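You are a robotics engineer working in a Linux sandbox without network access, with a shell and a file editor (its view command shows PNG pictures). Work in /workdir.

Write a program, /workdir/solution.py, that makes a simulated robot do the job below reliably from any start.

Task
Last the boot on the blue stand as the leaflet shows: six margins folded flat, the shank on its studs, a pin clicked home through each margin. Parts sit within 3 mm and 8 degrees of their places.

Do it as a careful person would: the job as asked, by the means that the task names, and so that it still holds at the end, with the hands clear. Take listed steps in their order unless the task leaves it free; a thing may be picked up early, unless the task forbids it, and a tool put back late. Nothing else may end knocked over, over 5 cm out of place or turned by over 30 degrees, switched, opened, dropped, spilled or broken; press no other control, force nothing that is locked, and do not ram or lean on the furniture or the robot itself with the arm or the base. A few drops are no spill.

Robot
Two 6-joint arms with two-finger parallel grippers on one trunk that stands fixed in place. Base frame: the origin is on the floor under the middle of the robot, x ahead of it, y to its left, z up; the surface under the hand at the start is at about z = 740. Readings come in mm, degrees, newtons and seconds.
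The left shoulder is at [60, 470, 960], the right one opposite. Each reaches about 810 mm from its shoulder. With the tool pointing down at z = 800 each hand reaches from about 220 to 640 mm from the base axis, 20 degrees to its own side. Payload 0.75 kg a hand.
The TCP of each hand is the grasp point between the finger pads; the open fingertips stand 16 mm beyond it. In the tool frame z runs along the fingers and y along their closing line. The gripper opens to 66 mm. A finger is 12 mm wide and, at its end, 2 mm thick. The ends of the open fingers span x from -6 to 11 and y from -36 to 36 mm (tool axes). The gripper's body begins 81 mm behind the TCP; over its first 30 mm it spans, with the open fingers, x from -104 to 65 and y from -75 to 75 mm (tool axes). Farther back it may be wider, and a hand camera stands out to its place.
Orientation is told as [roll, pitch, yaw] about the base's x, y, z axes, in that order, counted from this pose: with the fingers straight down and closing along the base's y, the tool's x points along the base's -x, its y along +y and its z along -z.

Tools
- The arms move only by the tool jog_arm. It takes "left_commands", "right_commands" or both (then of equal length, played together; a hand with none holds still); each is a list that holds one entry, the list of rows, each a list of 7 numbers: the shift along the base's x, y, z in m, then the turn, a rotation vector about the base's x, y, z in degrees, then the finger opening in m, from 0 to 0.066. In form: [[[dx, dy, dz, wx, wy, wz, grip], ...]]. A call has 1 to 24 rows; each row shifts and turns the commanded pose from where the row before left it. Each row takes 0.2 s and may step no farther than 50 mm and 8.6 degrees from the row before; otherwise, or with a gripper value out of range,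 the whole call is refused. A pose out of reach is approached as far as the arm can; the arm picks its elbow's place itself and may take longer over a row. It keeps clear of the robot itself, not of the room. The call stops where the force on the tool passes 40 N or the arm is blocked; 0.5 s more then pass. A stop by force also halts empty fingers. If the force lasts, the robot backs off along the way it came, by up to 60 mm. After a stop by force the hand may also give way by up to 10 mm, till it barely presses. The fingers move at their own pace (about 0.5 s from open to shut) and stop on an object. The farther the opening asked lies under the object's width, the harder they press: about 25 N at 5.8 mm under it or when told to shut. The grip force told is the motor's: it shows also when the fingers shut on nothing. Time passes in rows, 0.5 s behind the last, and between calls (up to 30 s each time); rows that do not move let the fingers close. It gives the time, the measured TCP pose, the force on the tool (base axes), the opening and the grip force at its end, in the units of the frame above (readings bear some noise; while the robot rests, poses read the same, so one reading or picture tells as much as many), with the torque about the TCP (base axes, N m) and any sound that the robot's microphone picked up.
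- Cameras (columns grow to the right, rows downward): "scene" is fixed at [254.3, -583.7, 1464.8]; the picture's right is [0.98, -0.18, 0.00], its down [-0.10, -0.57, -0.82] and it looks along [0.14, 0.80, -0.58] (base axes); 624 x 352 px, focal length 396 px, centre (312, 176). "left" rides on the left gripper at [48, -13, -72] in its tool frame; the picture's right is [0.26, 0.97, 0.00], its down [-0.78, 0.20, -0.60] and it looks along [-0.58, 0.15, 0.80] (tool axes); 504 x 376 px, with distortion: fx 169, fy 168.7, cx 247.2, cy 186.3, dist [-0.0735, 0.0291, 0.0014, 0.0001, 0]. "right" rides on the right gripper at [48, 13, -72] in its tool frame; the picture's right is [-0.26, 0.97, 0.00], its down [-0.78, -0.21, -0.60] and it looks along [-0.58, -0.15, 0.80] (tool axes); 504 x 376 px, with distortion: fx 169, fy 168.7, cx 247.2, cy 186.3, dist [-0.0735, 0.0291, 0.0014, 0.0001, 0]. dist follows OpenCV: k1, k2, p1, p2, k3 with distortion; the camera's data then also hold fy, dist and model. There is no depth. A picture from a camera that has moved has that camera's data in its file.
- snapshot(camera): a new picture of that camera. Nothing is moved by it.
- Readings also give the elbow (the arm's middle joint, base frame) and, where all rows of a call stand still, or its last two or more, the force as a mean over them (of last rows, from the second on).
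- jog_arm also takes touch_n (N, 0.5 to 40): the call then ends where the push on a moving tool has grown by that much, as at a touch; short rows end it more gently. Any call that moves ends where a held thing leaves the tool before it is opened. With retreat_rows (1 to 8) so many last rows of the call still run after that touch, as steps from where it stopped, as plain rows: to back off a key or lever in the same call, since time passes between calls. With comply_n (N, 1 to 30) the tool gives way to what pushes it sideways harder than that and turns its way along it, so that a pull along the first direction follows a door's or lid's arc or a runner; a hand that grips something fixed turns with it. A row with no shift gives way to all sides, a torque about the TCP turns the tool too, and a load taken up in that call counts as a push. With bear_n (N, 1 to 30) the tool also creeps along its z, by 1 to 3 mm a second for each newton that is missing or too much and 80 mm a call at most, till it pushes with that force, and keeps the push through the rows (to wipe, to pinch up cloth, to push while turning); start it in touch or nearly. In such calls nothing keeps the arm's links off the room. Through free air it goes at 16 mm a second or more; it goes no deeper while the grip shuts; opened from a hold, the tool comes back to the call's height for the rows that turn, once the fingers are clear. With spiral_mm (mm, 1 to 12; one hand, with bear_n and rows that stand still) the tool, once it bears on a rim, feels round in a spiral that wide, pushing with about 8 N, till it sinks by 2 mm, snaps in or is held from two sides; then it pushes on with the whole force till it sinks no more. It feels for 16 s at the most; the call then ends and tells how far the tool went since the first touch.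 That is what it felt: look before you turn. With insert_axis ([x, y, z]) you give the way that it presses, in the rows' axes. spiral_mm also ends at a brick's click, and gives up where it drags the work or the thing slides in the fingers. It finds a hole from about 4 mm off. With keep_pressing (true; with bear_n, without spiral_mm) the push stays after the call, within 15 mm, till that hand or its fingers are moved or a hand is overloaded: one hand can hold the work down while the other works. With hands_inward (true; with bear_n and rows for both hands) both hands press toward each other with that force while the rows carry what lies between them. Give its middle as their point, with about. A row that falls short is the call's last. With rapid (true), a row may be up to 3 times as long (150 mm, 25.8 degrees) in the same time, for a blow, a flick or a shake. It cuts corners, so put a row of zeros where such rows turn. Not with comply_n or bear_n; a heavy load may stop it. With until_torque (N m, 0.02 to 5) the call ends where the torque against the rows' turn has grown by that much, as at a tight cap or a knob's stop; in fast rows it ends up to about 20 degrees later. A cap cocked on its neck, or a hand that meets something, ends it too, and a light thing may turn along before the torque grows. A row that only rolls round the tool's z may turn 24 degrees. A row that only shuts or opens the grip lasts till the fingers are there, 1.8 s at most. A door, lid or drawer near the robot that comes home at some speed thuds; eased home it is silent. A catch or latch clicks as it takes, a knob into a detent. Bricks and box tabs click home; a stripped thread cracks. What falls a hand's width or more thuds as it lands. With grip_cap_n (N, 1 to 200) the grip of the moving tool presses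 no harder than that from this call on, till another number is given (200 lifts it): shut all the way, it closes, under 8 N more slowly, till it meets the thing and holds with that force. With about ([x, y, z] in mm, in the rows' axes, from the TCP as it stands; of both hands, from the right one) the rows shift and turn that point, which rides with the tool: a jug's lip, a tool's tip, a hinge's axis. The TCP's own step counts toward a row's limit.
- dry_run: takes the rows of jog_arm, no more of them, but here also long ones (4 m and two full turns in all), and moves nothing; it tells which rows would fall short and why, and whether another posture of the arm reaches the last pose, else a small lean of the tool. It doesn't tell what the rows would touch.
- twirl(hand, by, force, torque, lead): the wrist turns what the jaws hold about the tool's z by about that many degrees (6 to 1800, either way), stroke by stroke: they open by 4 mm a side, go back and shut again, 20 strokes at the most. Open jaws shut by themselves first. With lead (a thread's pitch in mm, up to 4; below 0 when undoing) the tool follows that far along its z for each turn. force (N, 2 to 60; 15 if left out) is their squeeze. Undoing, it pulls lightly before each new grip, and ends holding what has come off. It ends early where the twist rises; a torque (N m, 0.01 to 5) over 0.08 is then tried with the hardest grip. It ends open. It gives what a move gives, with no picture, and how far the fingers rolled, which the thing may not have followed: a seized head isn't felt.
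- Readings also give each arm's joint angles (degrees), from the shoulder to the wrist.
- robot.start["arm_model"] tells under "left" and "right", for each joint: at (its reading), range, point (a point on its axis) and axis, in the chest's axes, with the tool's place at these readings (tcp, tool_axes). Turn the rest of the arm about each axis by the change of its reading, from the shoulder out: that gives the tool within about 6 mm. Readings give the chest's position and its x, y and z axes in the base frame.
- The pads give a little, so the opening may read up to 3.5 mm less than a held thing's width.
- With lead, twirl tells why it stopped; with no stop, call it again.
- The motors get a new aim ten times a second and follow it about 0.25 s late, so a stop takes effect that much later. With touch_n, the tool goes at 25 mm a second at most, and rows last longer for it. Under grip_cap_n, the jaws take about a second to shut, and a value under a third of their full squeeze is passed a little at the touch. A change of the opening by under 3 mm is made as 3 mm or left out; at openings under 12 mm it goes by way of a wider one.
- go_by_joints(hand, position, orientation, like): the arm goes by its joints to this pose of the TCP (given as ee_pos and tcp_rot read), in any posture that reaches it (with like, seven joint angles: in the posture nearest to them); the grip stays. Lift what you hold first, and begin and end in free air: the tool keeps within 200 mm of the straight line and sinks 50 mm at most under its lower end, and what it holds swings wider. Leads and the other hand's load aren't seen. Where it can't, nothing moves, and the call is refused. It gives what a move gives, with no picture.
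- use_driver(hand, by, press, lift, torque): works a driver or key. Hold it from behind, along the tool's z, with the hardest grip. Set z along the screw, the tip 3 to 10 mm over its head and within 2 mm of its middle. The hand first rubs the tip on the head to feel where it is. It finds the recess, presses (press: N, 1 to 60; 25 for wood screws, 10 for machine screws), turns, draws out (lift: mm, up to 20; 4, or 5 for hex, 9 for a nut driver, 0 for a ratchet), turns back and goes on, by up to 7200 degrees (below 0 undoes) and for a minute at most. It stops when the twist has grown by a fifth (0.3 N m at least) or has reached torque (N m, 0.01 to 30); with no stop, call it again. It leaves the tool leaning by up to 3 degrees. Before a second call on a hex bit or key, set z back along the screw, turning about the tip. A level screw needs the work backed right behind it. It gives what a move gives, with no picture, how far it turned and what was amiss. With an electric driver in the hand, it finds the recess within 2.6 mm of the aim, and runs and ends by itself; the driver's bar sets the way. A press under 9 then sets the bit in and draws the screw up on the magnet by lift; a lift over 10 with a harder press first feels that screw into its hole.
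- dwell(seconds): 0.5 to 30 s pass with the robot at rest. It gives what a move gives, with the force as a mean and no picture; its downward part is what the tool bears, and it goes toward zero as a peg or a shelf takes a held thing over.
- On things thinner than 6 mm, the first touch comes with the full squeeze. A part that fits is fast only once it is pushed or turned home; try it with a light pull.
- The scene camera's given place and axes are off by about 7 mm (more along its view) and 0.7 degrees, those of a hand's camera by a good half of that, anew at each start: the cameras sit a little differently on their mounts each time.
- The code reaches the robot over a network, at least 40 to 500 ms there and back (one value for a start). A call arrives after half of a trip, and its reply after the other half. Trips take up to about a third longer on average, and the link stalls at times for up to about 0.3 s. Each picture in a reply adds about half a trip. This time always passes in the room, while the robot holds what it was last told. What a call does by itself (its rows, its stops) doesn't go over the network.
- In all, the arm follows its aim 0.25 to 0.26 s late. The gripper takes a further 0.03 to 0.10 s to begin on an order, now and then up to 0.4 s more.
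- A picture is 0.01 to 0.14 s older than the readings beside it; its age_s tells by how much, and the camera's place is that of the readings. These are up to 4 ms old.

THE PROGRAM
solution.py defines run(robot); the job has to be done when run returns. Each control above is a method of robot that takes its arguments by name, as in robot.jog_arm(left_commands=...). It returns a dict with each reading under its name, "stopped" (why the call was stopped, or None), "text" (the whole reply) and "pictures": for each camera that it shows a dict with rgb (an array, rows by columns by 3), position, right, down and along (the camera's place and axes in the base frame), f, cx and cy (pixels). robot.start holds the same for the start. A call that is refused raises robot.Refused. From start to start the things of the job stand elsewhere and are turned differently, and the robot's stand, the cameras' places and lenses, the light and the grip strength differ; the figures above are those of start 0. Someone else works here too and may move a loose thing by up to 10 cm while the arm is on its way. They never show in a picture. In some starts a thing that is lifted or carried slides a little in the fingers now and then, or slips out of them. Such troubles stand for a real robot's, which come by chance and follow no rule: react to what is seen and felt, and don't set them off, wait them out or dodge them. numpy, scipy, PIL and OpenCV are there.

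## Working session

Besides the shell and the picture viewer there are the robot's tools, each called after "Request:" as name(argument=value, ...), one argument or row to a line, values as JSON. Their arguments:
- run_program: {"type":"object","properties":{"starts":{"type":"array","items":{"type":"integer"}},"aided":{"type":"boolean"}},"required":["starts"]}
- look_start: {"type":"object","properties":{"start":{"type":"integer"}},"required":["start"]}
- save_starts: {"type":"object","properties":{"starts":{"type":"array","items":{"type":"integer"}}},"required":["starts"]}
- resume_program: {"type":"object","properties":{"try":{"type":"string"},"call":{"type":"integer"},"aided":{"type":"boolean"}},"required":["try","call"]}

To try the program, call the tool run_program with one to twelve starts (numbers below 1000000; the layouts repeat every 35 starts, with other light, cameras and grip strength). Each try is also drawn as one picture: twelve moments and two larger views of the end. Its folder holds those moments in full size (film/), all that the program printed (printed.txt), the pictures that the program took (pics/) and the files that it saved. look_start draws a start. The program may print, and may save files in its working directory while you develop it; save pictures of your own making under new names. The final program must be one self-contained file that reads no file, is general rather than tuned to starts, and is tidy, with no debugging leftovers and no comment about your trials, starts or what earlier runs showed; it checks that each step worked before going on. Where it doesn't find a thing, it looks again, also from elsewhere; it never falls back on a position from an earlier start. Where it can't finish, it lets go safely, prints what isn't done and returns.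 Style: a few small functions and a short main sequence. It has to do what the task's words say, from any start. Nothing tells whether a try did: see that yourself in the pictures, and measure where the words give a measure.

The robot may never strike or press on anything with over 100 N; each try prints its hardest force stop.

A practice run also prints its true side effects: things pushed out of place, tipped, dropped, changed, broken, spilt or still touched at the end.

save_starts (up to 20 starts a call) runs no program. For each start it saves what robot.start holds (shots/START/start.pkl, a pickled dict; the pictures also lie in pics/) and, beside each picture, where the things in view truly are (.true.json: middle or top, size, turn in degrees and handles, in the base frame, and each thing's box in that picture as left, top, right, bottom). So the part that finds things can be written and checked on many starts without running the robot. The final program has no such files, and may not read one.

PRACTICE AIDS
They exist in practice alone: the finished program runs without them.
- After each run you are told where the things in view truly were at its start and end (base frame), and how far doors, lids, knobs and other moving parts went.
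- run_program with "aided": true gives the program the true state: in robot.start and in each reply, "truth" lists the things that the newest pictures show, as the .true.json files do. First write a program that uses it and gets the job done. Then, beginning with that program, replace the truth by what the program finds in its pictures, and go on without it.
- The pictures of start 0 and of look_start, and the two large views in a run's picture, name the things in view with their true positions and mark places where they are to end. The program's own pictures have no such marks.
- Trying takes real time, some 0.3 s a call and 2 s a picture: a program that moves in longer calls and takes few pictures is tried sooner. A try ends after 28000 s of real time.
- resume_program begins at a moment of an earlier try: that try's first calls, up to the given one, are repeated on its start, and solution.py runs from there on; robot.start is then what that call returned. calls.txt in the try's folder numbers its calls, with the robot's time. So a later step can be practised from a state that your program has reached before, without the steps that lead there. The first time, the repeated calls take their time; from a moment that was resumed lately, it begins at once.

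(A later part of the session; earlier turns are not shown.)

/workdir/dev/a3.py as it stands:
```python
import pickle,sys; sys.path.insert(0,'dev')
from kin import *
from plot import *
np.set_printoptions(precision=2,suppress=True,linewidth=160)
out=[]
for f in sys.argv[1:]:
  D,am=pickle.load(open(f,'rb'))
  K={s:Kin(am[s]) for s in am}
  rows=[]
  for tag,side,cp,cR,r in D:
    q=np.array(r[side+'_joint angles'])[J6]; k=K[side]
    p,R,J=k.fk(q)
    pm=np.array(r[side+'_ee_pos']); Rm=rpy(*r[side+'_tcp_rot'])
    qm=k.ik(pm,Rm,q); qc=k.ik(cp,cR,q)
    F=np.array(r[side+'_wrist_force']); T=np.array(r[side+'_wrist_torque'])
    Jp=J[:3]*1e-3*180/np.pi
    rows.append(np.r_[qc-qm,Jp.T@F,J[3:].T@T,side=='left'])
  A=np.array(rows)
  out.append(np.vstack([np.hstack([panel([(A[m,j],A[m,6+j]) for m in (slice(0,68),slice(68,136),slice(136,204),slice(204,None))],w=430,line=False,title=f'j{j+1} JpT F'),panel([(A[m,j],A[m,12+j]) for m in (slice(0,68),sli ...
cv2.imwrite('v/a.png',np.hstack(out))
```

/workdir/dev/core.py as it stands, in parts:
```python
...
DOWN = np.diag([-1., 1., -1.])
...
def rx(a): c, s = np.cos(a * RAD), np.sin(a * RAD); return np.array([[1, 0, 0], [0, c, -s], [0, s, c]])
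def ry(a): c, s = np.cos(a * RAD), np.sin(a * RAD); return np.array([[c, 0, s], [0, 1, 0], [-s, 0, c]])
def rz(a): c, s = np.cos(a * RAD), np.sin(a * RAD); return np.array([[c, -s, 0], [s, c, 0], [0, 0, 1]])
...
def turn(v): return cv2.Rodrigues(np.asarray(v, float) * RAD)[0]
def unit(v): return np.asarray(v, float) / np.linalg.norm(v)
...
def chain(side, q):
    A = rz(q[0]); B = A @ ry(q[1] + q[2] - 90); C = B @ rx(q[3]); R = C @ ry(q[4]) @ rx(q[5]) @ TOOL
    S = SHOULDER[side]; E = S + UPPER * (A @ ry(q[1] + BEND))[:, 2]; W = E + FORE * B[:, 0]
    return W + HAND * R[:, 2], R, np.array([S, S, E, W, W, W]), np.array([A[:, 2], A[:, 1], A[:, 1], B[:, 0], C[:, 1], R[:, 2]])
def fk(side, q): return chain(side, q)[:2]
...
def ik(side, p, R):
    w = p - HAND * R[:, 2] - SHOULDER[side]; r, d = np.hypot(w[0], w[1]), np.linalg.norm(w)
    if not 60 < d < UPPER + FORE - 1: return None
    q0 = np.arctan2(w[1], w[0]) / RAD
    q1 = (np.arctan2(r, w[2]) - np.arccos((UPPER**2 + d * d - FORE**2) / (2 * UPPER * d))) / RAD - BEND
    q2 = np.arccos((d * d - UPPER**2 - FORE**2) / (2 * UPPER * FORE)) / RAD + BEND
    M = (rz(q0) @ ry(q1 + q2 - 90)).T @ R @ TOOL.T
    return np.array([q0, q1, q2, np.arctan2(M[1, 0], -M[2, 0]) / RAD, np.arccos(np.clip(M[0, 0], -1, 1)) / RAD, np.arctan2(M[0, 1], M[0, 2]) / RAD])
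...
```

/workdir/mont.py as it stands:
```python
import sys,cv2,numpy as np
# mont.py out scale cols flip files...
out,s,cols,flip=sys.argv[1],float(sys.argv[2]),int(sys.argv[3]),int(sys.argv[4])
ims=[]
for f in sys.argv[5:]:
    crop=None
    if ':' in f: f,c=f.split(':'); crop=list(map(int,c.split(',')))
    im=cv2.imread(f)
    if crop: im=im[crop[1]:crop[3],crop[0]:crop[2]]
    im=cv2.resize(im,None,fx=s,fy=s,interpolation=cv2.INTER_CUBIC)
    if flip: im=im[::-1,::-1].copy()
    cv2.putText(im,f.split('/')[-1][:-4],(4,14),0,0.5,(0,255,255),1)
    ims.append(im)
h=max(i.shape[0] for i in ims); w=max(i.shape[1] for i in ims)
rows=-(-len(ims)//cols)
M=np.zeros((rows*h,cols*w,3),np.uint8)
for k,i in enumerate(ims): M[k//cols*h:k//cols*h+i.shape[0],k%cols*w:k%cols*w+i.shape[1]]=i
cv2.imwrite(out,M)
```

```bash
cd /workdir; P=runs/006_start0/pics; python3 mont.py v/a.png 0.75 4 0 $(ls $P/*_left.png | sed -n '2,17p')
```

```text
(no output)
```

View /workdir/v/a.png

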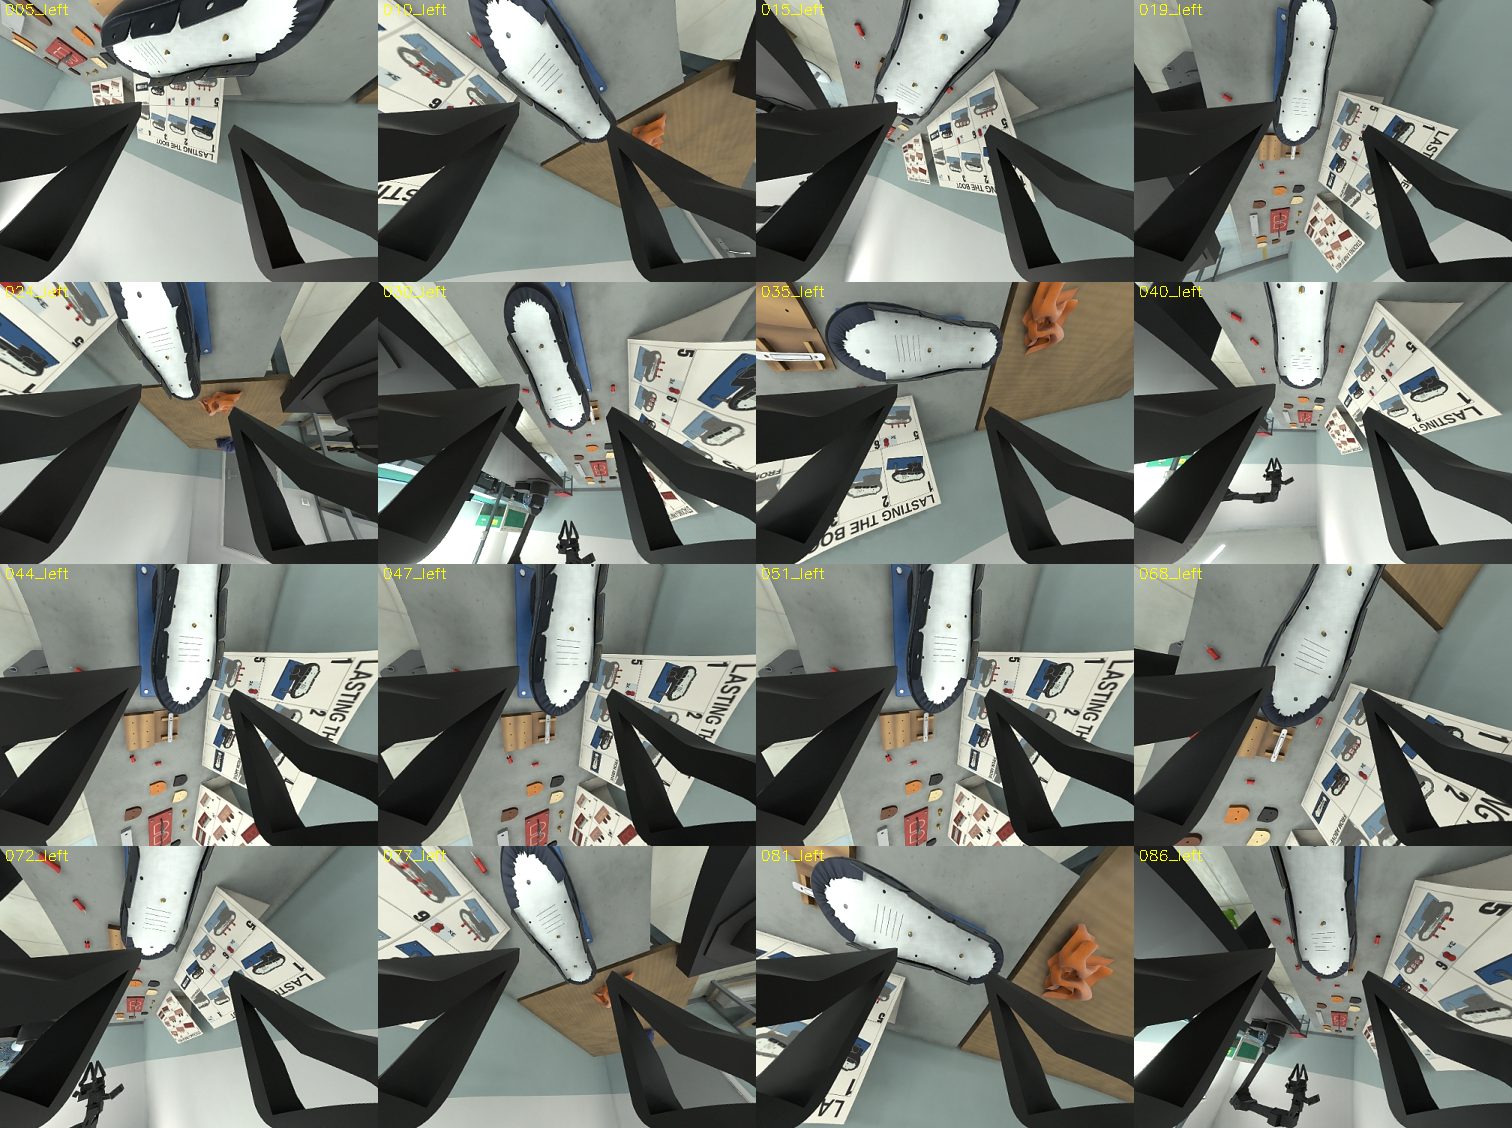

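```bash
cd /workdir; cat > dev/cam.py <<'E'
import sys; sys.path.insert(0,'/workdir/dev')
from core import *
class Lens:
    def __init__(s, pic):
        s.K = np.array([[pic['f'], 0, pic['cx']], [0, pic.get('fy', pic['f']), pic['cy']], [0, 0, 1.]])
        s.dist = np.array(pic.get('dist', np.zeros(5)), float)
    def rays(s, uv):
        uv = np.asarray(uv, float).reshape(-1, 1, 2)
        n = cv2.undistortPointsIter(uv, s.K, s.dist, None, None, (3, 40, 1e-9)).reshape(-1, 2) if hasattr(cv2,'undistortPointsIter') else cv2.undistortPoints(uv, s.K, s.dist, criteria=(3, 40, 1e-9)).reshape(-1, 2)
        return np.c_[n, np.ones(len(n))]
    def pixels(s, P):
        z = np.maximum(P[..., 2], 1e-3); x, y = P[..., 0] / z, P[..., 1] / z; r = np.minimum(x * x + y * y, 6)
        k1, k2, p1, p2, k3 = s.dist; g = 1 + r * (k1 + r * (k2 + r * k3))
        return np.stack([s.K[0, 0] * (x * g + 2 * p1 * x * y + p2 * (r + 2 * x * x)) + s.K[0, 2], s.K[1, 1] * (y * g + p1 * (r + 2 * y * y) + 2 * p2 * x * y) + s.K[1, 2]], -1)
def pose(pic):
    U, _, V = np.linalg.svd(np.array([pic['right'], pic['down'], pic['along']]).T)
    return np.array(pic['position'], float), U @ V
def ortho(pic, c, R, x0, x1, y0, y1, z, res):
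    X, Y = np.meshgrid(np.arange(x0, x1, res), np.arange(y0, y1, res), indexing='ij')
    uv = Lens(pic).pixels((np.stack([X, Y, X * 0 + z], -1) - c) @ R).astype(np.float32)
    return cv2.remap(pic['rgb'], uv[..., 0], uv[..., 1], cv2.INTER_CUBIC)
E
cat > dev/a4.py <<'E'
from cam import *
LOG,M=pickle.load(open('runs/006_start0/log.pkl','rb'))
print(cv2.__version__)
ims=[]
for i in (6,16,20,24,28,33):
    l=LOG[i]; c,R=pose(l['pic']); p,Rt=fk('left',l['q'])
    print(i,Rt.T@(c-p),(Rt.T@R).T.round(4).tolist(), l['pic']['age_s'])
    ims.append(ortho(l['pic'],c,R,400,530,110,400,916,0.4))
cv2.imwrite('v/a.png',np.hstack([np.vstack(ims[:3]),np.vstack(ims[3:])])[...,::-1])
for s in range(6):
    d=pickle.load(open(f'shots/{s}/start.pkl','rb'))
    for n in('left','right'):
        pic=d['pictures'][n]; c,R=pose(pic); a=d[n+'_tcp_rot']; Rt=rz(a[2]) @ ry(a[1]) @ rx(a[0]) @ DOWN
        print(n,Rt.T@(c-d[n+'_ee_pos']),(Rt.T@R).T.round(3).tolist(),pic['f'],pic['cx'],pic['cy'],pic['dist'].tolist())
E
python3 dev/a4.py
```

```text
4.12.0
6 [ 49.43 -13.08 -71.95] [[0.2586, 0.966, -0.0004], [-0.775, 0.2073, -0.597], [-0.5766, 0.1547, 0.8023]] 0.015
16 [ 48.87 -11.8  -72.05] [[0.2586, 0.966, 0.0004], [-0.7752, 0.2077, -0.5966], [-0.5764, 0.1539, 0.8025]] 0.029
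20 [ 49.73 -12.97 -72.48] [[0.2576, 0.9662, -0.0013], [-0.7751, 0.2058, -0.5974], [-0.577, 0.1549, 0.8019]] 0.045
24 [ 48.49 -11.74 -72.18] [[0.259, 0.9659, 0.0024], [-0.7742, 0.2091, -0.5974], [-0.5776, 0.1529, 0.8019]] 0.039
28 [ 49.41 -13.72 -72.12] [[0.2577, 0.9662, -0.0018], [-0.7743, 0.2054, -0.5986], [-0.578, 0.1556, 0.801]] 0.043
33 [ 47.72 -13.86 -72.13] [[0.2582, 0.9661, -0.001], [-0.7758, 0.2067, -0.5962], [-0.5758, 0.1547, 0.8028]] 0.045
left [ 49.58 -12.51 -72.12] [[0.258, 0.966, -0.001], [-0.774, 0.206, -0.598], [-0.578, 0.155, 0.801]] 169.0 247.2 186.3 [-0.0735, 0.0291, 0.0014, 0.0001, 0.0]
right [ 48.78  13.41 -72.81] [[-0.253, 0.967, -0.001], [-0.776, -0.204, -0.597], [-0.577, -0.151, 0.802]] 169.0 247.2 186.3 [-0.0735, 0.0291, 0.0014, 0.0001, 0.0]
left [ 47.78 -12.05 -72.18] [[0.256, 0.967, -0.001], [-0.776, 0.205, -0.597], [-0.577, 0.153, 0.803]] 169.0 247.2 186.3 [-0.0735, 0.0291, 0.0014, 0.0001, 0.0]
right [ 47.88  12.89 -72.83] [[-0.257, 0.966, -0.001], [-0.776, -0.207, -0.597], [-0.577, -0.153, 0.803]] 169.0 247.2 186.3 [-0.0735, 0.0291, 0.0014, 0.0001, 0.0]
left [ 47.88 -11.94 -72.28] [[0.256, 0.967, -0.001], [-0.775, 0.204, -0.597], [-0.577, 0.154, 0.802]] 169.0 247.2 186.3 [-0.0735, 0.0291, 0.0014, 0.0001, 0.0]
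right [ 47.78  13.06 -73.07] [[-0.256, 0.967, -0.002], [-0.776, -0.206, -0.597], [-0.577, -0.151, 0.803]] 169.0 247.2 186.3 [-0.0735, 0.0291, 0.0014, 0.0001, 0.0]
left [ 48.38 -11.62 -72.  ] [[0.257, 0.966, -0.0], [-0.775, 0.206, -0.597], [-0.577, 0.154, 0.802]] 169.0 247.2 186.3 [-0.0735, 0.0291, 0.0014, 0.0001, 0.0]
right [ 47.86  13.56 -73.15] [[-0.255, 0.967, -0.001], [-0.776, -0.205, -0.597], [-0.577, -0.151, 0.803]] 169.0 247.2 186.3 [-0.0735, 0.0291, 0.0014, 0.0001, 0.0]
left [ 49.   -12.82 -72.02] [[0.254, 0.967, 0.002], [-0.776, 0.205, -0.597], [-0.578, 0.151, 0.802]] 169.0 247.2 186.3 [-0.0735, 0.0291, 0.0014, 0.0001, 0.0]
right [ 48.78  13.35 -72.68] [[-0.257, 0.966, 0.001], [-0.775, -0.205, -0.598], [-0.578, -0.154, 0.801]] 169.0 247.2 186.3 [-0.0735, 0.0291, 0.0014, 0.0001, 0.0]
left [ 48.18 -13.73 -72.31] [[0.255, 0.967, 0.0], [-0.776, 0.205, -0.596], [-0.577, 0.152, 0.803]] 169.0 247.2 186.3 [-0.0735, 0.0291, 0.0014, 0.0001, 0.0]
right [ 48.91  12.14 -72.89] [[-0.255, 0.967, 0.0], [-0.775, -0.205, -0.597], [-0.578, -0.153, 0.802]] 169.0 247.2 186.3 [-0.0735, 0.0291, 0.0014, 0.0001, 0.0]
```

View /workdir/v/a.png

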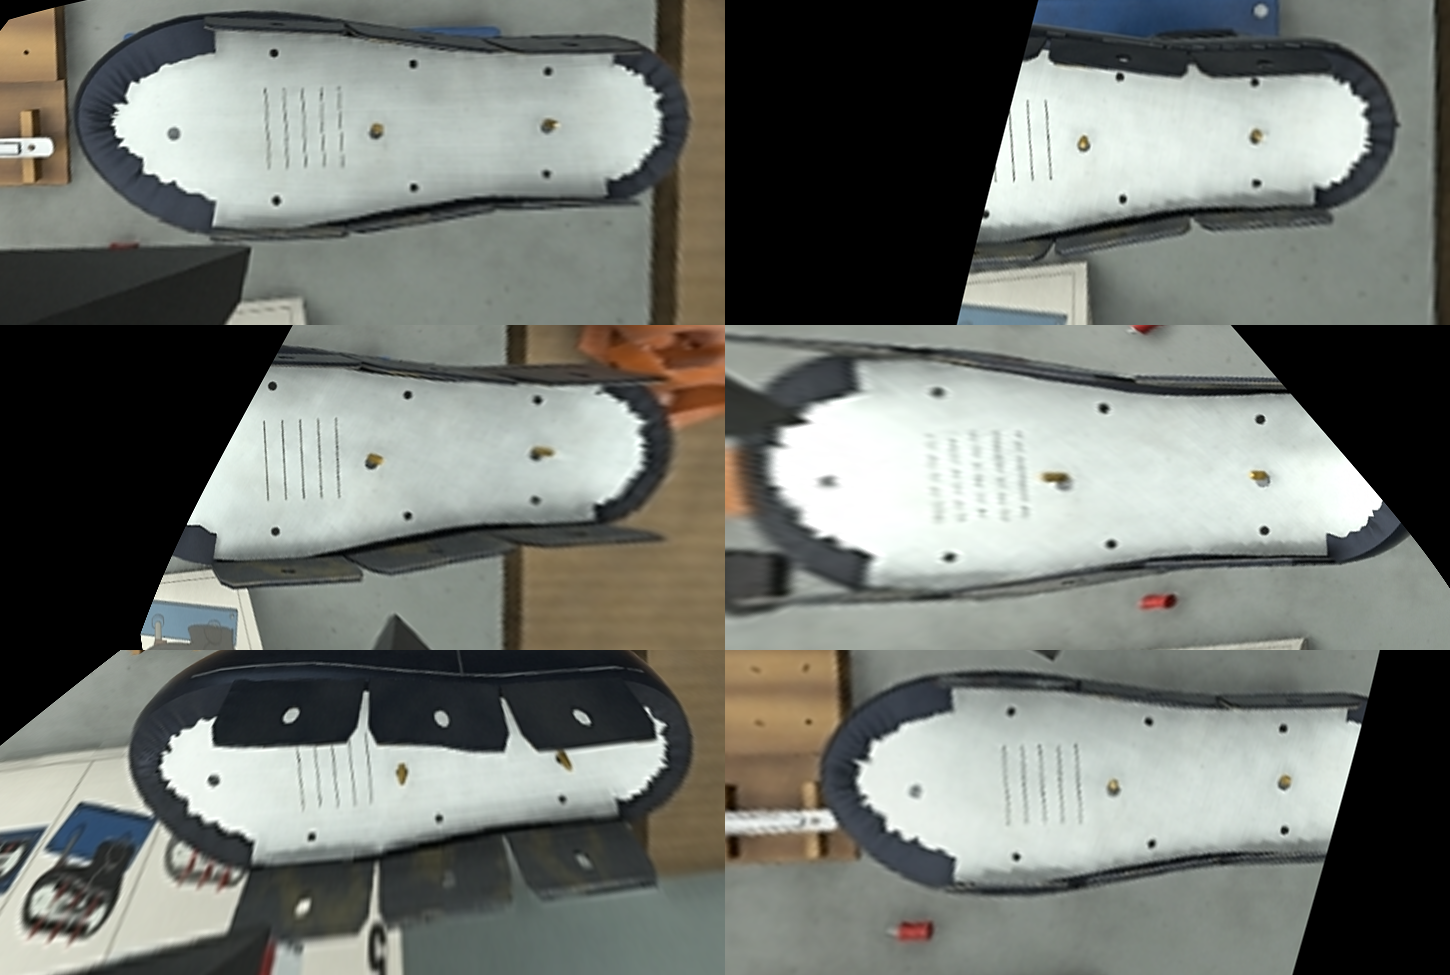

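```bash
cd /workdir; cat > dev/a5.py <<'E'
from cam import *
import json,glob
from scipy.optimize import least_squares
from scipy import ndimage as ni
M0=np.array([[433.5,220,916],[438,275,916],[441,329,916],[492.5,220,916],[487.5,275,916],[482.5,329,916],[465.5,179.5,916]],float)
def dots(rgb):
    g=rgb.astype(np.float32).mean(2); bg=cv2.morphologyEx(g,cv2.MORPH_CLOSE,cv2.getStructuringElement(cv2.MORPH_ELLIPSE,(13,13)))
    d=1-g/np.maximum(bg,1); lab,n=ni.label((d>0.25)&(bg>140)); out=[]
    for k,sl in enumerate(ni.find_objects(lab)):
        sl=tuple(slice(max(a.start-3,0),a.stop+3) for a in sl); m=lab[sl]==k+1
        if not 2<=m.sum()<=130: continue
        m2=ni.binary_dilation(m); ring=ni.binary_dilation(m2,iterations=2)&~m2
        if g[sl][ring].min()<0.7*np.median(g[sl][ring]): continue
        w=np.clip(1-g[sl]/np.median(g[sl][ring]),0,1)*m2; y,x=np.mgrid[sl][:, :w.shape[0], :w.shape[1]]
        col=rgb[sl][m].mean(0)
        out.append([(w*x).sum()/w.sum(),(w*y).sum()/w.sum(),w.sum(),col[0]-col[2]])
    return np.array(out).reshape(-1,4)
def match(pic,M):
    D=dots(pic['rgb']); D=D[D[:,3]<20]; c,R=pose(pic); L=Lens(pic); r=L.rays(D[:,:2]); w=r@R.T
    P=c+w*((916-c[2])/w[:,2])[:,None]; ok=(w[:,2]<0)&(np.linalg.norm(P-M.mean(0),axis=1)<130); P,D,r=P[ok],D[ok],r[ok]
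    best=(0,)
    z=P[:,0]+1j*P[:,1]; m=M[:,0]+1j*M[:,1]
    for a in range(len(z)):
        for b in range(len(z)):
            for i in range(7):
                for j in range(i):
                    if a==b or abs(z[a]-m[i])>35: continue
                    s=(z[a]-z[b])/(m[i]-m[j])
                    if abs(s-1)>0.25: continue
                    d=np.abs(((m-m[i])*s+z[a])[:,None]-z); sc=np.exp(-d.min(1)**2/30).sum()
                    if sc>best[0]: best=(sc,d)
    if best[0]<3.3: return None
    d=best[1]; ids=np.where(d.min(1)<6)[0]
    return ids,D[d.argmin(1)[ids],:2]
if __name__=='__main__':
    V=[]
    LOG,_=pickle.load(open('runs/006_start0/log.pkl','rb'))
    for l in LOG:
        m=match(l['pic'],M0)
        if m is not None and len(m[0])>=4: V.append(dict(run=0,ids=m[0],uv=m[1],pic={k:v for k,v in l['pic'].items() if k!='rgb'},q=l['q'],aim=l['aim'],tag=l['tag']))
    for f in sorted(glob.glob('runs/006_start2/pics/*_left.png'))[1:]:
        pic=json.load(open(f[:-3]+'json')); pic['rgb']=cv2.imread(f)[...,::-1]
        m=match(pic,M0-[0,100,0])
        if m is not None and len(m[0])>=4: V.append(dict(run=1,ids=m[0],uv=m[1],pic={k:v for k,v in pic.items() if k!='rgb'},tag=''))
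    print([len(v['ids']) for v in V],[v['run'] for v in V])
    pickle.dump(V,open('dev/V.pkl','wb'))
E
python3 dev/a5.py
cat > dev/a6.py <<'E'
from cam import *
from a5 import M0
from scipy.optimize import least_squares
V=pickle.load(open('dev/V.pkl','rb'))
# camera pose -> joints through the nominal mount
MC=np.array([48.4,-12.9,-72.1]); MR=np.linalg.svd(np.array([[0.2586, 0.966, 0], [-0.775, 0.2073, -0.597], [-0.5766, 0.1547, 0.8023]]).T); MR=MR[0]@MR[2]
for v in V:
    c,R=pose(v['pic']); Rt=R@MR.T; v['qc']=ik('left',c-Rt@MC,Rt); v['L']=Lens(v['pic'])
def grav(q):
    p,R,P,A=chain('left',q)
    ms=[(0.8,(P[1]+P[2])/2,1),(0.75,P[2]+(P[3]-P[2])*0.55,2),(0.8,P[3]+R[:,2]*95-R[:,0]*12,5)]
    return np.array([sum(m*np.cross((c-P[j])/1000,[0,0,-9.81])@A[j] for m,c,k in ms if k>=j) for j in range(6)])
def campose(q,x,mode):
    g=grav(q); dq=x[:6].copy()
    if 'c' in mode: dq+=x[12:18]*g
    if 'b' in mode: dq+=x[18:24]*np.tanh(g/0.05)
    if 's' in mode: dq+=x[24:30]*(q-[-30,20,70,0,90,0])/57
    p,R=fk('left',q+dq)
    return p+R@(MC+x[6:9]),R@MR@turn(x[9:12])
def model(y):
    M=M0.copy(); M[:,:2]+=y[:14].reshape(7,2); return M
def fit(mode,src,runs):
    W=[v for v in V if v['run'] in runs]
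    def res(z,prior=True):
        M=model(z); r=[]
        for v in W:
            x=z[14+33*v['run']:][:33]
            c,R=campose(v[src],x,mode); r.append((v['L'].pixels((M[v['ids']]+x[30:33]-[0,100*v['run'],0]-c)@R)-v['uv']).ravel())
        if not prior: return r
        sig=np.r_[[3]*6,[4]*3,[.5]*3,[3]*6,[1]*6,[1]*6,.3,.3,1]
        return np.concatenate(r+[z[:14]/5*.3,z[14:47]/sig*.3,z[47:]/sig*.3])
    s=least_squares(res,np.zeros(14+66),loss='soft_l1',f_scale=1.5,max_nfev=12); r=res(s.x,False)
    print(mode,src,runs,'median',np.median(np.abs(np.concatenate(r))).round(2),'rms',np.array([np.sqrt((a**2).mean()) for a in r]).round(1))
    for k in runs:
        x=s.x[14+33*k:][:33]; print('  off',x[:6],'mount',x[6:12],'\n  comp',x[12:18],'back',x[18:24],'scale',x[24:30],x[30:])
    return s.x
if __name__=='__main__':
    fit('','qc',[0]); fit('c','qc',[0]); fit('c','q',[0]); fit('cb','qc',[0]); z=fit('cbs','qc',[0,1]); print(model(z))
E
time timeout 550 python3 dev/a6.py
```

```text
[6, 5, 5, 4, 7, 6, 6, 5, 5, 7, 5, 6, 7, 5, 4, 7, 4, 7, 7, 7, 4, 7, 7, 7, 4, 5, 7, 4, 7, 5, 5, 5, 4, 4, 4, 5, 6, 6, 7, 4, 6, 6, 4, 4, 4, 4] [0, 0, 0, 0, 0, 0, 0, 0, 0, 0, 0, 0, 0, 0, 0, 0, 0, 0, 0, 0, 0, 0, 0, 0, 0, 1, 1, 1, 1, 1, 1, 1, 1, 1, 1, 1, 1, 1, 1, 1, 1, 1, 1, 1, 1, 1]
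 qc [0] median 0.14 rms [0.1 0.2 0.1 0.2 0.2 0.2 0.2 0.2 0.2 0.2 0.4 0.2 0.2 0.3 0.2 0.2 0.1 0.3 0.1 0.1 0.2 0.2 0.2 0.6 0.3]
  off [-1.32  0.22 -0.21  2.67 -1.29  0.58] mount [-4.13 -0.82  8.14 -0.51  0.24  0.23] 
  comp [ 0. -0. -0.  0. -0.  0.] back [-0. -0. -0. -0.  0.  0.] scale [-0. -0. -0.  0.  0. -0.] [ 0.04 -0.02  0.29]
c qc [0] median 0.13 rms [0.2 0.2 0.1 0.2 0.1 0.2 0.2 0.2 0.2 0.2 0.4 0.2 0.2 0.2 0.2 0.2 0.1 0.3 0.1 0.1 0.2 0.2 0.2 0.6 0.3]
  off [-1.32  0.23  0.22  2.67 -1.33  0.58] mount [-4.17 -0.82  7.88 -0.49  0.25  0.23] 
  comp [-0.    0.   -0.12 -0.08  0.1  -1.5 ] back [-0.  0.  0.  0.  0. -0.] scale [-0. -0.  0. -0.  0.  0.] [ 0.05 -0.02  0.12]
c q [0] median 0.12 rms [0.2 0.1 0.1 0.2 0.2 0.2 0.2 0.2 0.2 0.2 0.4 0.2 0.1 0.2 0.2 0.2 0.1 0.2 0.1 0.1 0.3 0.3 0.2 0.6 0.2]
  off [-1.33  0.25 -0.03  2.63 -1.33  0.57] mount [-4.56 -0.63  8.18 -0.41  0.22  0.22] 
  comp [-0.   -0.01 -0.05  0.03  0.05 -0.45] back [ 0. -0. -0.  0. -0. -0.] scale [-0. -0. -0. -0.  0.  0.] [ 0.07 -0.04  0.64]
cb qc [0] median 0.13 rms [0.2 0.1 0.1 0.2 0.2 0.2 0.2 0.2 0.2 0.2 0.4 0.2 0.2 0.2 0.2 0.2 0.1 0.3 0.1 0.1 0.2 0.2 0.2 0.6 0.3]
  off [-1.32  0.21  0.28  2.67 -1.34  0.58] mount [-4.14 -0.81  7.87 -0.49  0.24  0.23] 
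  comp [-0.    0.   -0.14 -0.1   0.09  0.66] back [ 0.    0.02  0.03  0.01  0.   -0.14] scale [-0. -0.  0.  0.  0. -0.] [ 0.05 -0.02  0.12]
cbs qc [0, 1] median 0.13 rms [0.2 0.2 0.1 0.2 0.1 0.2 0.2 0.2 0.2 0.2 0.4 0.2 0.2 0.2 0.2 0.2 0.1 0.3 0.1 0.1 0.2 0.2 0.2 0.6 0.3 0.2 0.2 0.1 0.3 0.1 0.1 0.2 0.2 0.2 0.2 0.3 0.2 0.3 0.2 0.6 0.2 0.1
 0.1 0.3 0.2 0.2]
  off [-1.53  0.82  0.08  2.7  -1.51  0.55] mount [-4.34 -0.78  7.09 -0.5   0.25  0.23] 
  comp [-0.   -0.08 -0.07  0.16  0.1   0.59] back [ 0.    0.09  0.01  0.01 -0.   -0.15] scale [-0.22  0.14 -0.18  0.28 -0.01 -0.01] [-0.15  0.21  0.27]
  off [-1.14  1.28 -1.29  1.24 -1.55  3.67] mount [ 1.95  0.02  3.06 -0.55  0.05  0.15] 
  comp [-0.   -0.27  0.38  0.01 -0.24  0.17] back [ 0.    0.14 -0.14 -0.02  0.02 -0.1 ] scale [-0.01  1.33 -0.03 -0.29  0.03  0.03] [ 0.2  -0.28  2.03]
[[435.41 218.92 916.  ]
 [441.29 271.89 916.  ]
 [445.98 324.38 916.  ]
 [492.03 218.07 916.  ]
 [489.29 271.23 916.  ]
 [486.17 323.93 916.  ]
 [464.65 180.36 916.  ]]/workdir/dev/a5.py:16: RuntimeWarning: invalid value encountered in scalar divide
  out.append([(w*x).sum()/w.sum(),(w*y).sum()/w.sum(),w.sum(),col[0]-col[2]])

real	0m46.394s
user	0m51.343s
sys	0m0.083s
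```

```bash
cd /workdir; P=runs/004_start0/pics; python3 mont.py v/a.png 4.5 2 0 $P/038_left.png:150,115,340,215 $P/040_left.png:150,115,340,215 $P/024_left.png:150,115,340,215 $P/009_left.png:150,115,340,215 shots/0/pics/000_right.png:160,115,350,215 shots/5/pics/000_right.png:160,115,350,215
```

```text
(no output)
```

View /workdir/v/a.png

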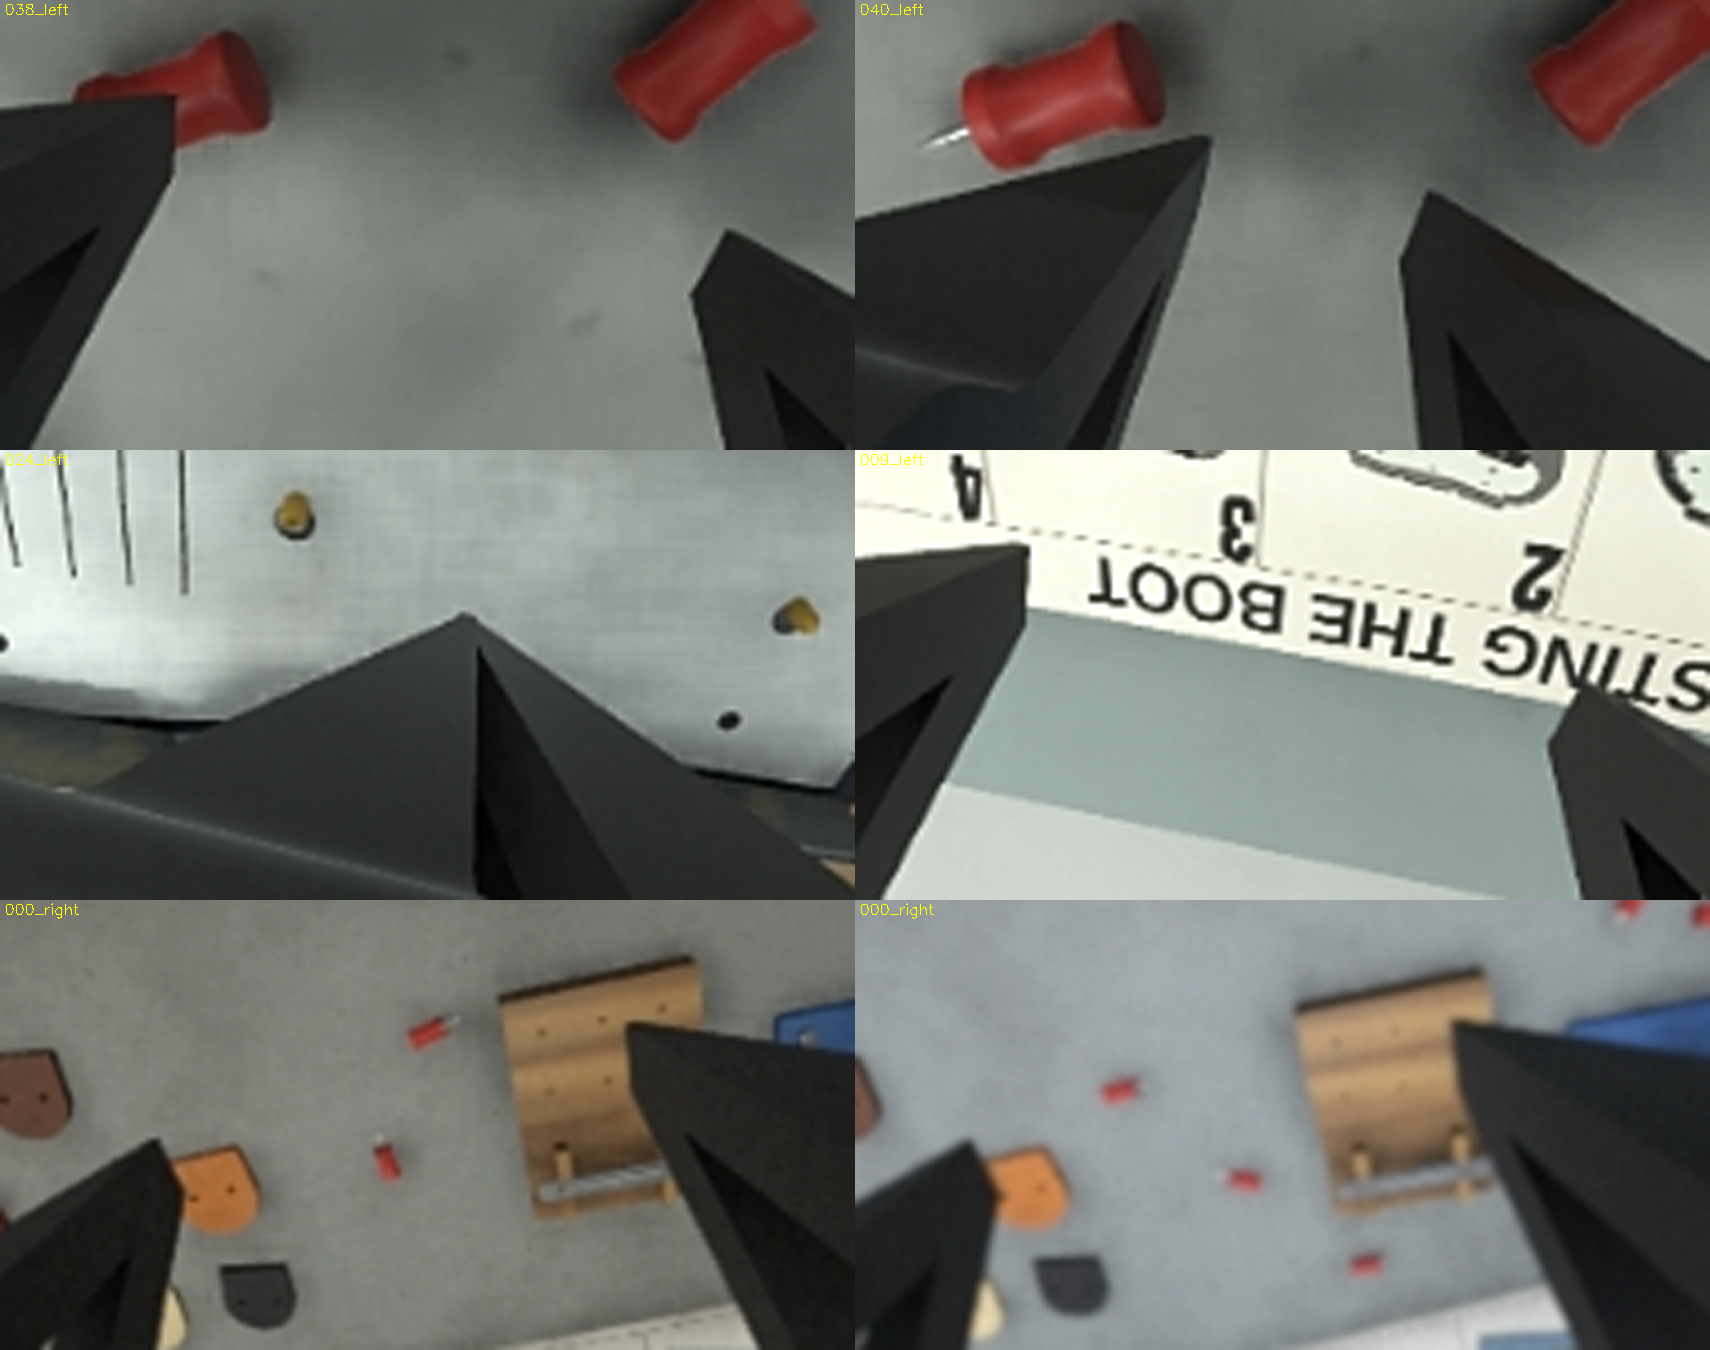

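```bash
cd /workdir; cat > dev/a7.py <<'E'
from a6 import *
W=[v for v in V]
def res(z,prior=True):
    M=model(z); M[:,2]+=z[14]; M[6,2]+=z[15]; r=[]
    for v in W:
        x=z[16+15*v['run']:][:15]
        Mw=(M[v['ids']]-[463,270,0])@rz(x[14]).T+[463,270,0]+[x[12],x[13]-100*v['run'],0]
        c,R=campose(v['q'] if 'q' in v else v['qc'],x,''); r.append((v['L'].pixels((Mw-c)@R)-v['uv']).ravel())
    if not prior: return r
    sig=np.r_[[3]*6,[6]*3,[.4]*3,.01,.01,.01]
    return np.concatenate(r+[z[:16]/8*.15,z[16:31]/sig*.15,z[31:]/sig*.15,[(M[:6,0].mean()-463.3)*3,(M[:6,1].mean()-271.7)*.3]])
s=least_squares(res,np.zeros(46),loss='soft_l1',f_scale=.5,max_nfev=15); z=s.x
cov=np.linalg.inv(s.jac.T@s.jac)*.15**2; sd=np.sqrt(np.diag(cov))
print(model(z),z[14:16],sd[14:16]); print(z[16:28],'\n',sd[16:28],'\n',z[31:43],'\n',sd[31:43], np.sqrt(np.mean(np.concatenate(res(z,False))**2)))
x=z[16:]; L=V[0]['L']; c=MC+x[6:9]; R=MR@turn(x[9:12]); print(c,R.T.tolist())
for (u,v_),y in [((1028-855,545-450),-33),((1026-855,622-450),-33),((1584-855,684-450),33),((1549-855,745-450),33),((1212-855,137),-12.8),((1430-855,190),12.8),((1400-855,262),12.8),((466,612-450),0)]:
    r=R@L.rays([150+(u+.5)/4.5-.5,115+(v_+.5)/4.5-.5])[0]; print(y,c+r*(y-c[1])/r[1], c+r*(16-c[2])/r[2])
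E
cd dev; cd ..; timeout 500 python3 dev/a7.py
```

```text
[[434.87 217.85 916.  ]
 [440.94 270.63 916.  ]
 [445.77 323.01 916.  ]
 [491.35 216.88 916.  ]
 [488.79 269.87 916.  ]
 [485.85 322.4  916.  ]
 [464.08 178.84 916.  ]] [ 0.86 -1.32] [0.36 0.07]
[-1.73  0.21 -0.23  2.65 -1.34  0.21 -4.83 -0.37  8.42 -0.32  0.05  0.52] 
 [0.07 0.05 0.02 0.01 0.02 0.42 0.13 0.33 0.09 0.03 0.25 0.34] 
 [-1.34  0.11 -0.3   1.34 -1.45  3.23  2.01  0.48  2.45 -0.57 -0.22  0.49] 
 [0.06 0.04 0.02 0.01 0.03 0.42 0.14 0.39 0.11 0.03 0.26 0.34] 0.216278513017182
[ 43.57 -13.27 -63.68] [[0.25213489159928376, 0.967671954903345, -0.00624372739285208], [-0.7740476712236922, 0.1978038421451898, -0.6014348199977949], [-0.5807565747465944, 0.15647564579237194, 0.7988974734986107]]
-33 [  9.   -33.    14.69] [  8.42 -33.33  16.  ]
-33 [ -0.87 -33.    15.88] [ -0.94 -33.03  16.  ]
33 [ 7.74 33.   15.64] [ 7.58 33.21 16.  ]
33 [-1.81 33.   15.9 ] [-1.87 33.06 16.  ]
-12.8 [-29.95 -12.8  103.11] [  8.45 -13.04  16.  ]
12.8 [ 8.32 12.8  16.03] [ 8.34 12.79 16.  ]
12.8 [-2.17 12.8  16.35] [-1.97 12.68 16.  ]
0 [ 7.24  0.   18.96] [ 8.54 -0.47 16.  ]
```

```bash
cd /workdir; cat > dev/a8.py <<'E'
from a6 import *
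B=np.array([[-28.8,-53,0],[-23.9,0,0],[-19.5,53,0],[27.8,-53,0],[24.2,0,0],[20.1,53,0],[0,-91.5,-1.3]])
def go(run,free):
    W=[v for v in V if v['run']==run]
    def res(z,prior=True):
        M=B.copy(); M[:,:2]+=z[:14].reshape(7,2); M[6,2]+=z[14]; r=[]; x=z[15:]
        for v in W:
            Mw=M[v['ids']]@rz(x[15]).T+[462.7,274-100*run,916]+x[12:15]
            v['L'].K[0,0]=169*(1+x[16]);v['L'].K[1,1]=168.7*(1+x[16]); v['L'].K[:2,2]=np.array([247.2,186.3])+x[17:19]
            c,R=campose(v['q'] if 'q' in v else v['qc'],x,''); r.append((v['L'].pixels((Mw-c)@R)-v['uv']).ravel())
        if not prior: return r
        sig=np.r_[[3]*6,[6]*3,[.4]*3,10,10,10,.01,np.array([.02,2,2])*free]
        return np.concatenate(r+[z[:15]/.5*.15,x/sig*.15])
    s=least_squares(res,np.zeros(34),loss='soft_l1',f_scale=.3,max_nfev=25,x_scale='jac'); z=s.x
    sd=np.sqrt(np.diag(np.linalg.inv(s.jac.T@s.jac)))*.15
    print(run,z[:15],'\n',z[15:27],z[27:31],z[31]*100,z[32:],'\n',sd[15:27],sd[27:31],sd[31]*100,sd[32:],np.median(np.abs(np.concatenate(res(z,False)))))
for run in (0,1):
    for free in (1e-4,1): go(run,free)
E
timeout 500 python3 dev/a8.py
```

```text
0 [-0.32  0.23  0.11  0.19 -0.19 -0.32 -0.4   0.05 -0.1   0.04  0.33 -0.39  0.64  0.18  0.28] 
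 [-0.9   0.33 -0.24  2.65 -1.33  0.6  -4.74 -0.64  8.24 -0.36  0.25  0.21] [ 4.74  2.04  0.03 -0.  ] 6.856773459769106e-07 [-0. -0.] 
 [0.22 0.06 0.02 0.01 0.03 0.42 0.13 0.33 0.11 0.03 0.25 0.34] [0.79 1.54 0.47 0.01] 0.00020000008629301598 [0. 0.] 0.09422146212986693
0 [-0.32  0.2   0.12  0.22 -0.19 -0.26 -0.4   0.04 -0.1   0.07  0.32 -0.39  0.65  0.1   0.3 ] 
 [-0.9   0.35 -0.26  2.65 -1.32  0.67 -4.76 -0.7   8.79 -0.18  0.12  0.11] [ 4.75  2.04 -0.04 -0.  ] -0.08704631788142783 [-0.61 -0.88] 
 [0.21 0.06 0.02 0.01 0.03 0.4  0.14 0.32 0.21 0.06 0.24 0.32] [0.79 1.54 0.45 0.01] 0.12211519142988266 [0.14 0.2 ] 0.08161446404353256
1 [-0.06  0.13  0.39  0.12  0.09 -0.43  0.   -0.06  0.26  0.03  0.72 -0.4   1.   -0.05 -0.16] 
 [-0.56 -0.02 -0.35  1.34 -1.52  3.26  1.69  0.33  2.1  -0.45 -0.15  0.49] [ 6.36  1.33  2.13 -0.  ] 2.420556769017717e-07 [-0. -0.] 
 [0.23 0.09 0.03 0.01 0.04 0.46 0.17 0.43 0.15 0.04 0.28 0.37] [1.25 1.66 0.77 0.01] 0.00019999989315164256 [0. 0.] 0.1113013756205099
1 [-0.4   0.17  0.06  0.18 -0.23 -0.27 -0.38  0.06 -0.05  0.12  0.47 -0.26  0.63 -0.   -0.35] 
 [-0.56  0.23 -0.35  1.36 -1.6   3.73  1.35  0.2   2.21 -0.16  0.16  0.12] [ 6.93  1.17 -0.1  -0.  ] 0.08807519926833103 [ 0.28 -0.67] 
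 [0.22 0.09 0.03 0.01 0.04 0.41 0.17 0.39 0.32 0.09 0.25 0.33] [1.19 1.58 0.77 0.01] 0.16981940973731552 [0.28 0.29] 0.11195089494871269
```

```bash
cd /workdir; cat > dev/a9.py <<'E'
from a6 import *
from scipy import ndimage as ni
LOG,_=pickle.load(open('runs/006_start0/log.pkl','rb'))
x=np.r_[-0.9,0.35,-0.26,2.65,-1.32,0.67,-4.76,-0.7,8.79,-0.18,0.12,0.11]
T=np.array([(297, 186, 746), (311, 7, 746), (324, 117, 746), (383, -58, 746), (454, -105, 746), (574, 115, 746)],float)
obs=[[] for t in T]
for l in LOG:
    pic=l['pic']; L=Lens(pic); L.K[:2,2]+=[-0.6,-0.88]; c,R=campose(l['q'],x,'')
    f=pic['rgb'].astype(np.float32); red=(f[...,0]-f[...,1:].max(2))/(f[...,0]+20)
    lab,n=ni.label(red>0.25); C=np.array(ni.center_of_mass(np.clip(red,0,0.45)-0.2,lab,range(1,n+1)))[:,::-1]
    for k,t in enumerate(T):
        P=(t-c)@R; uv=L.pixels(P); d=np.linalg.norm(C-uv,axis=1)
        if P[2]>0 and d.min()<9 and 8<uv[0]<495 and uv[1]>8: obs[k].append((c,unit(R@L.rays(C[d.argmin()])[0])))
for t,o in zip(T,obs):
    w=np.ones(len(o))
    for it in range(6):
        A=sum(k*(np.eye(3)-np.outer(d,d)) for k,(c,d) in zip(w,o)); b=sum(k*(np.eye(3)-np.outer(d,d))@c for k,(c,d) in zip(w,o)); P=np.linalg.solve(A,b)
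        e=np.array([np.linalg.norm(np.cross(P-c,d)) for c,d in o]); w=1/(1+(e/1.)**2)
    print(t,len(o),P-t,np.median(e))
E
python3 dev/a9.py
```

```text
[297. 186. 746.] 14 [ 7.16 -0.39  0.16] 0.48608520779820685
[311.   7. 746.] 15 [ 2.52 -5.49  0.82] 0.571769113517028
[324. 117. 746.] 14 [-0.17  6.15 -0.44] 0.390795133926346
[383. -58. 746.] 9 [ 5.28 -5.4   0.44] 0.3813982663505134
[ 454. -105.  746.] 15 [8.89 1.02 0.22] 0.4699150355542709
[574. 115. 746.] 16 [ 3.59  5.04 -1.18] 0.35132441458238217
```

```bash
cd /workdir; sed -e 's/Jp=J\[:3\]\*1e-3\*180\/np.pi/Jp=J[:3]*1e-3*180\/np.pi-np.cross(J[3:].T,R[:,2]*0.2).T/' -e 's/rows.append(np.r_\[qc-qm,Jp.T@F,/rows.append(np.r_[qc-qm,Jp.T@F+J[3:].T@T,/' dev/a3.py > dev/a3b.py; python3 dev/a3b.py runs/005_start0/D.pkl runs/005_start1/D.pkl; python3 -c "
import cv2; im=cv2.imread('v/a.png'); cv2.imwrite('v/a.png',im[:570,list(range(430))+list(range(860,1290))])"
```

```text
(no output)
```

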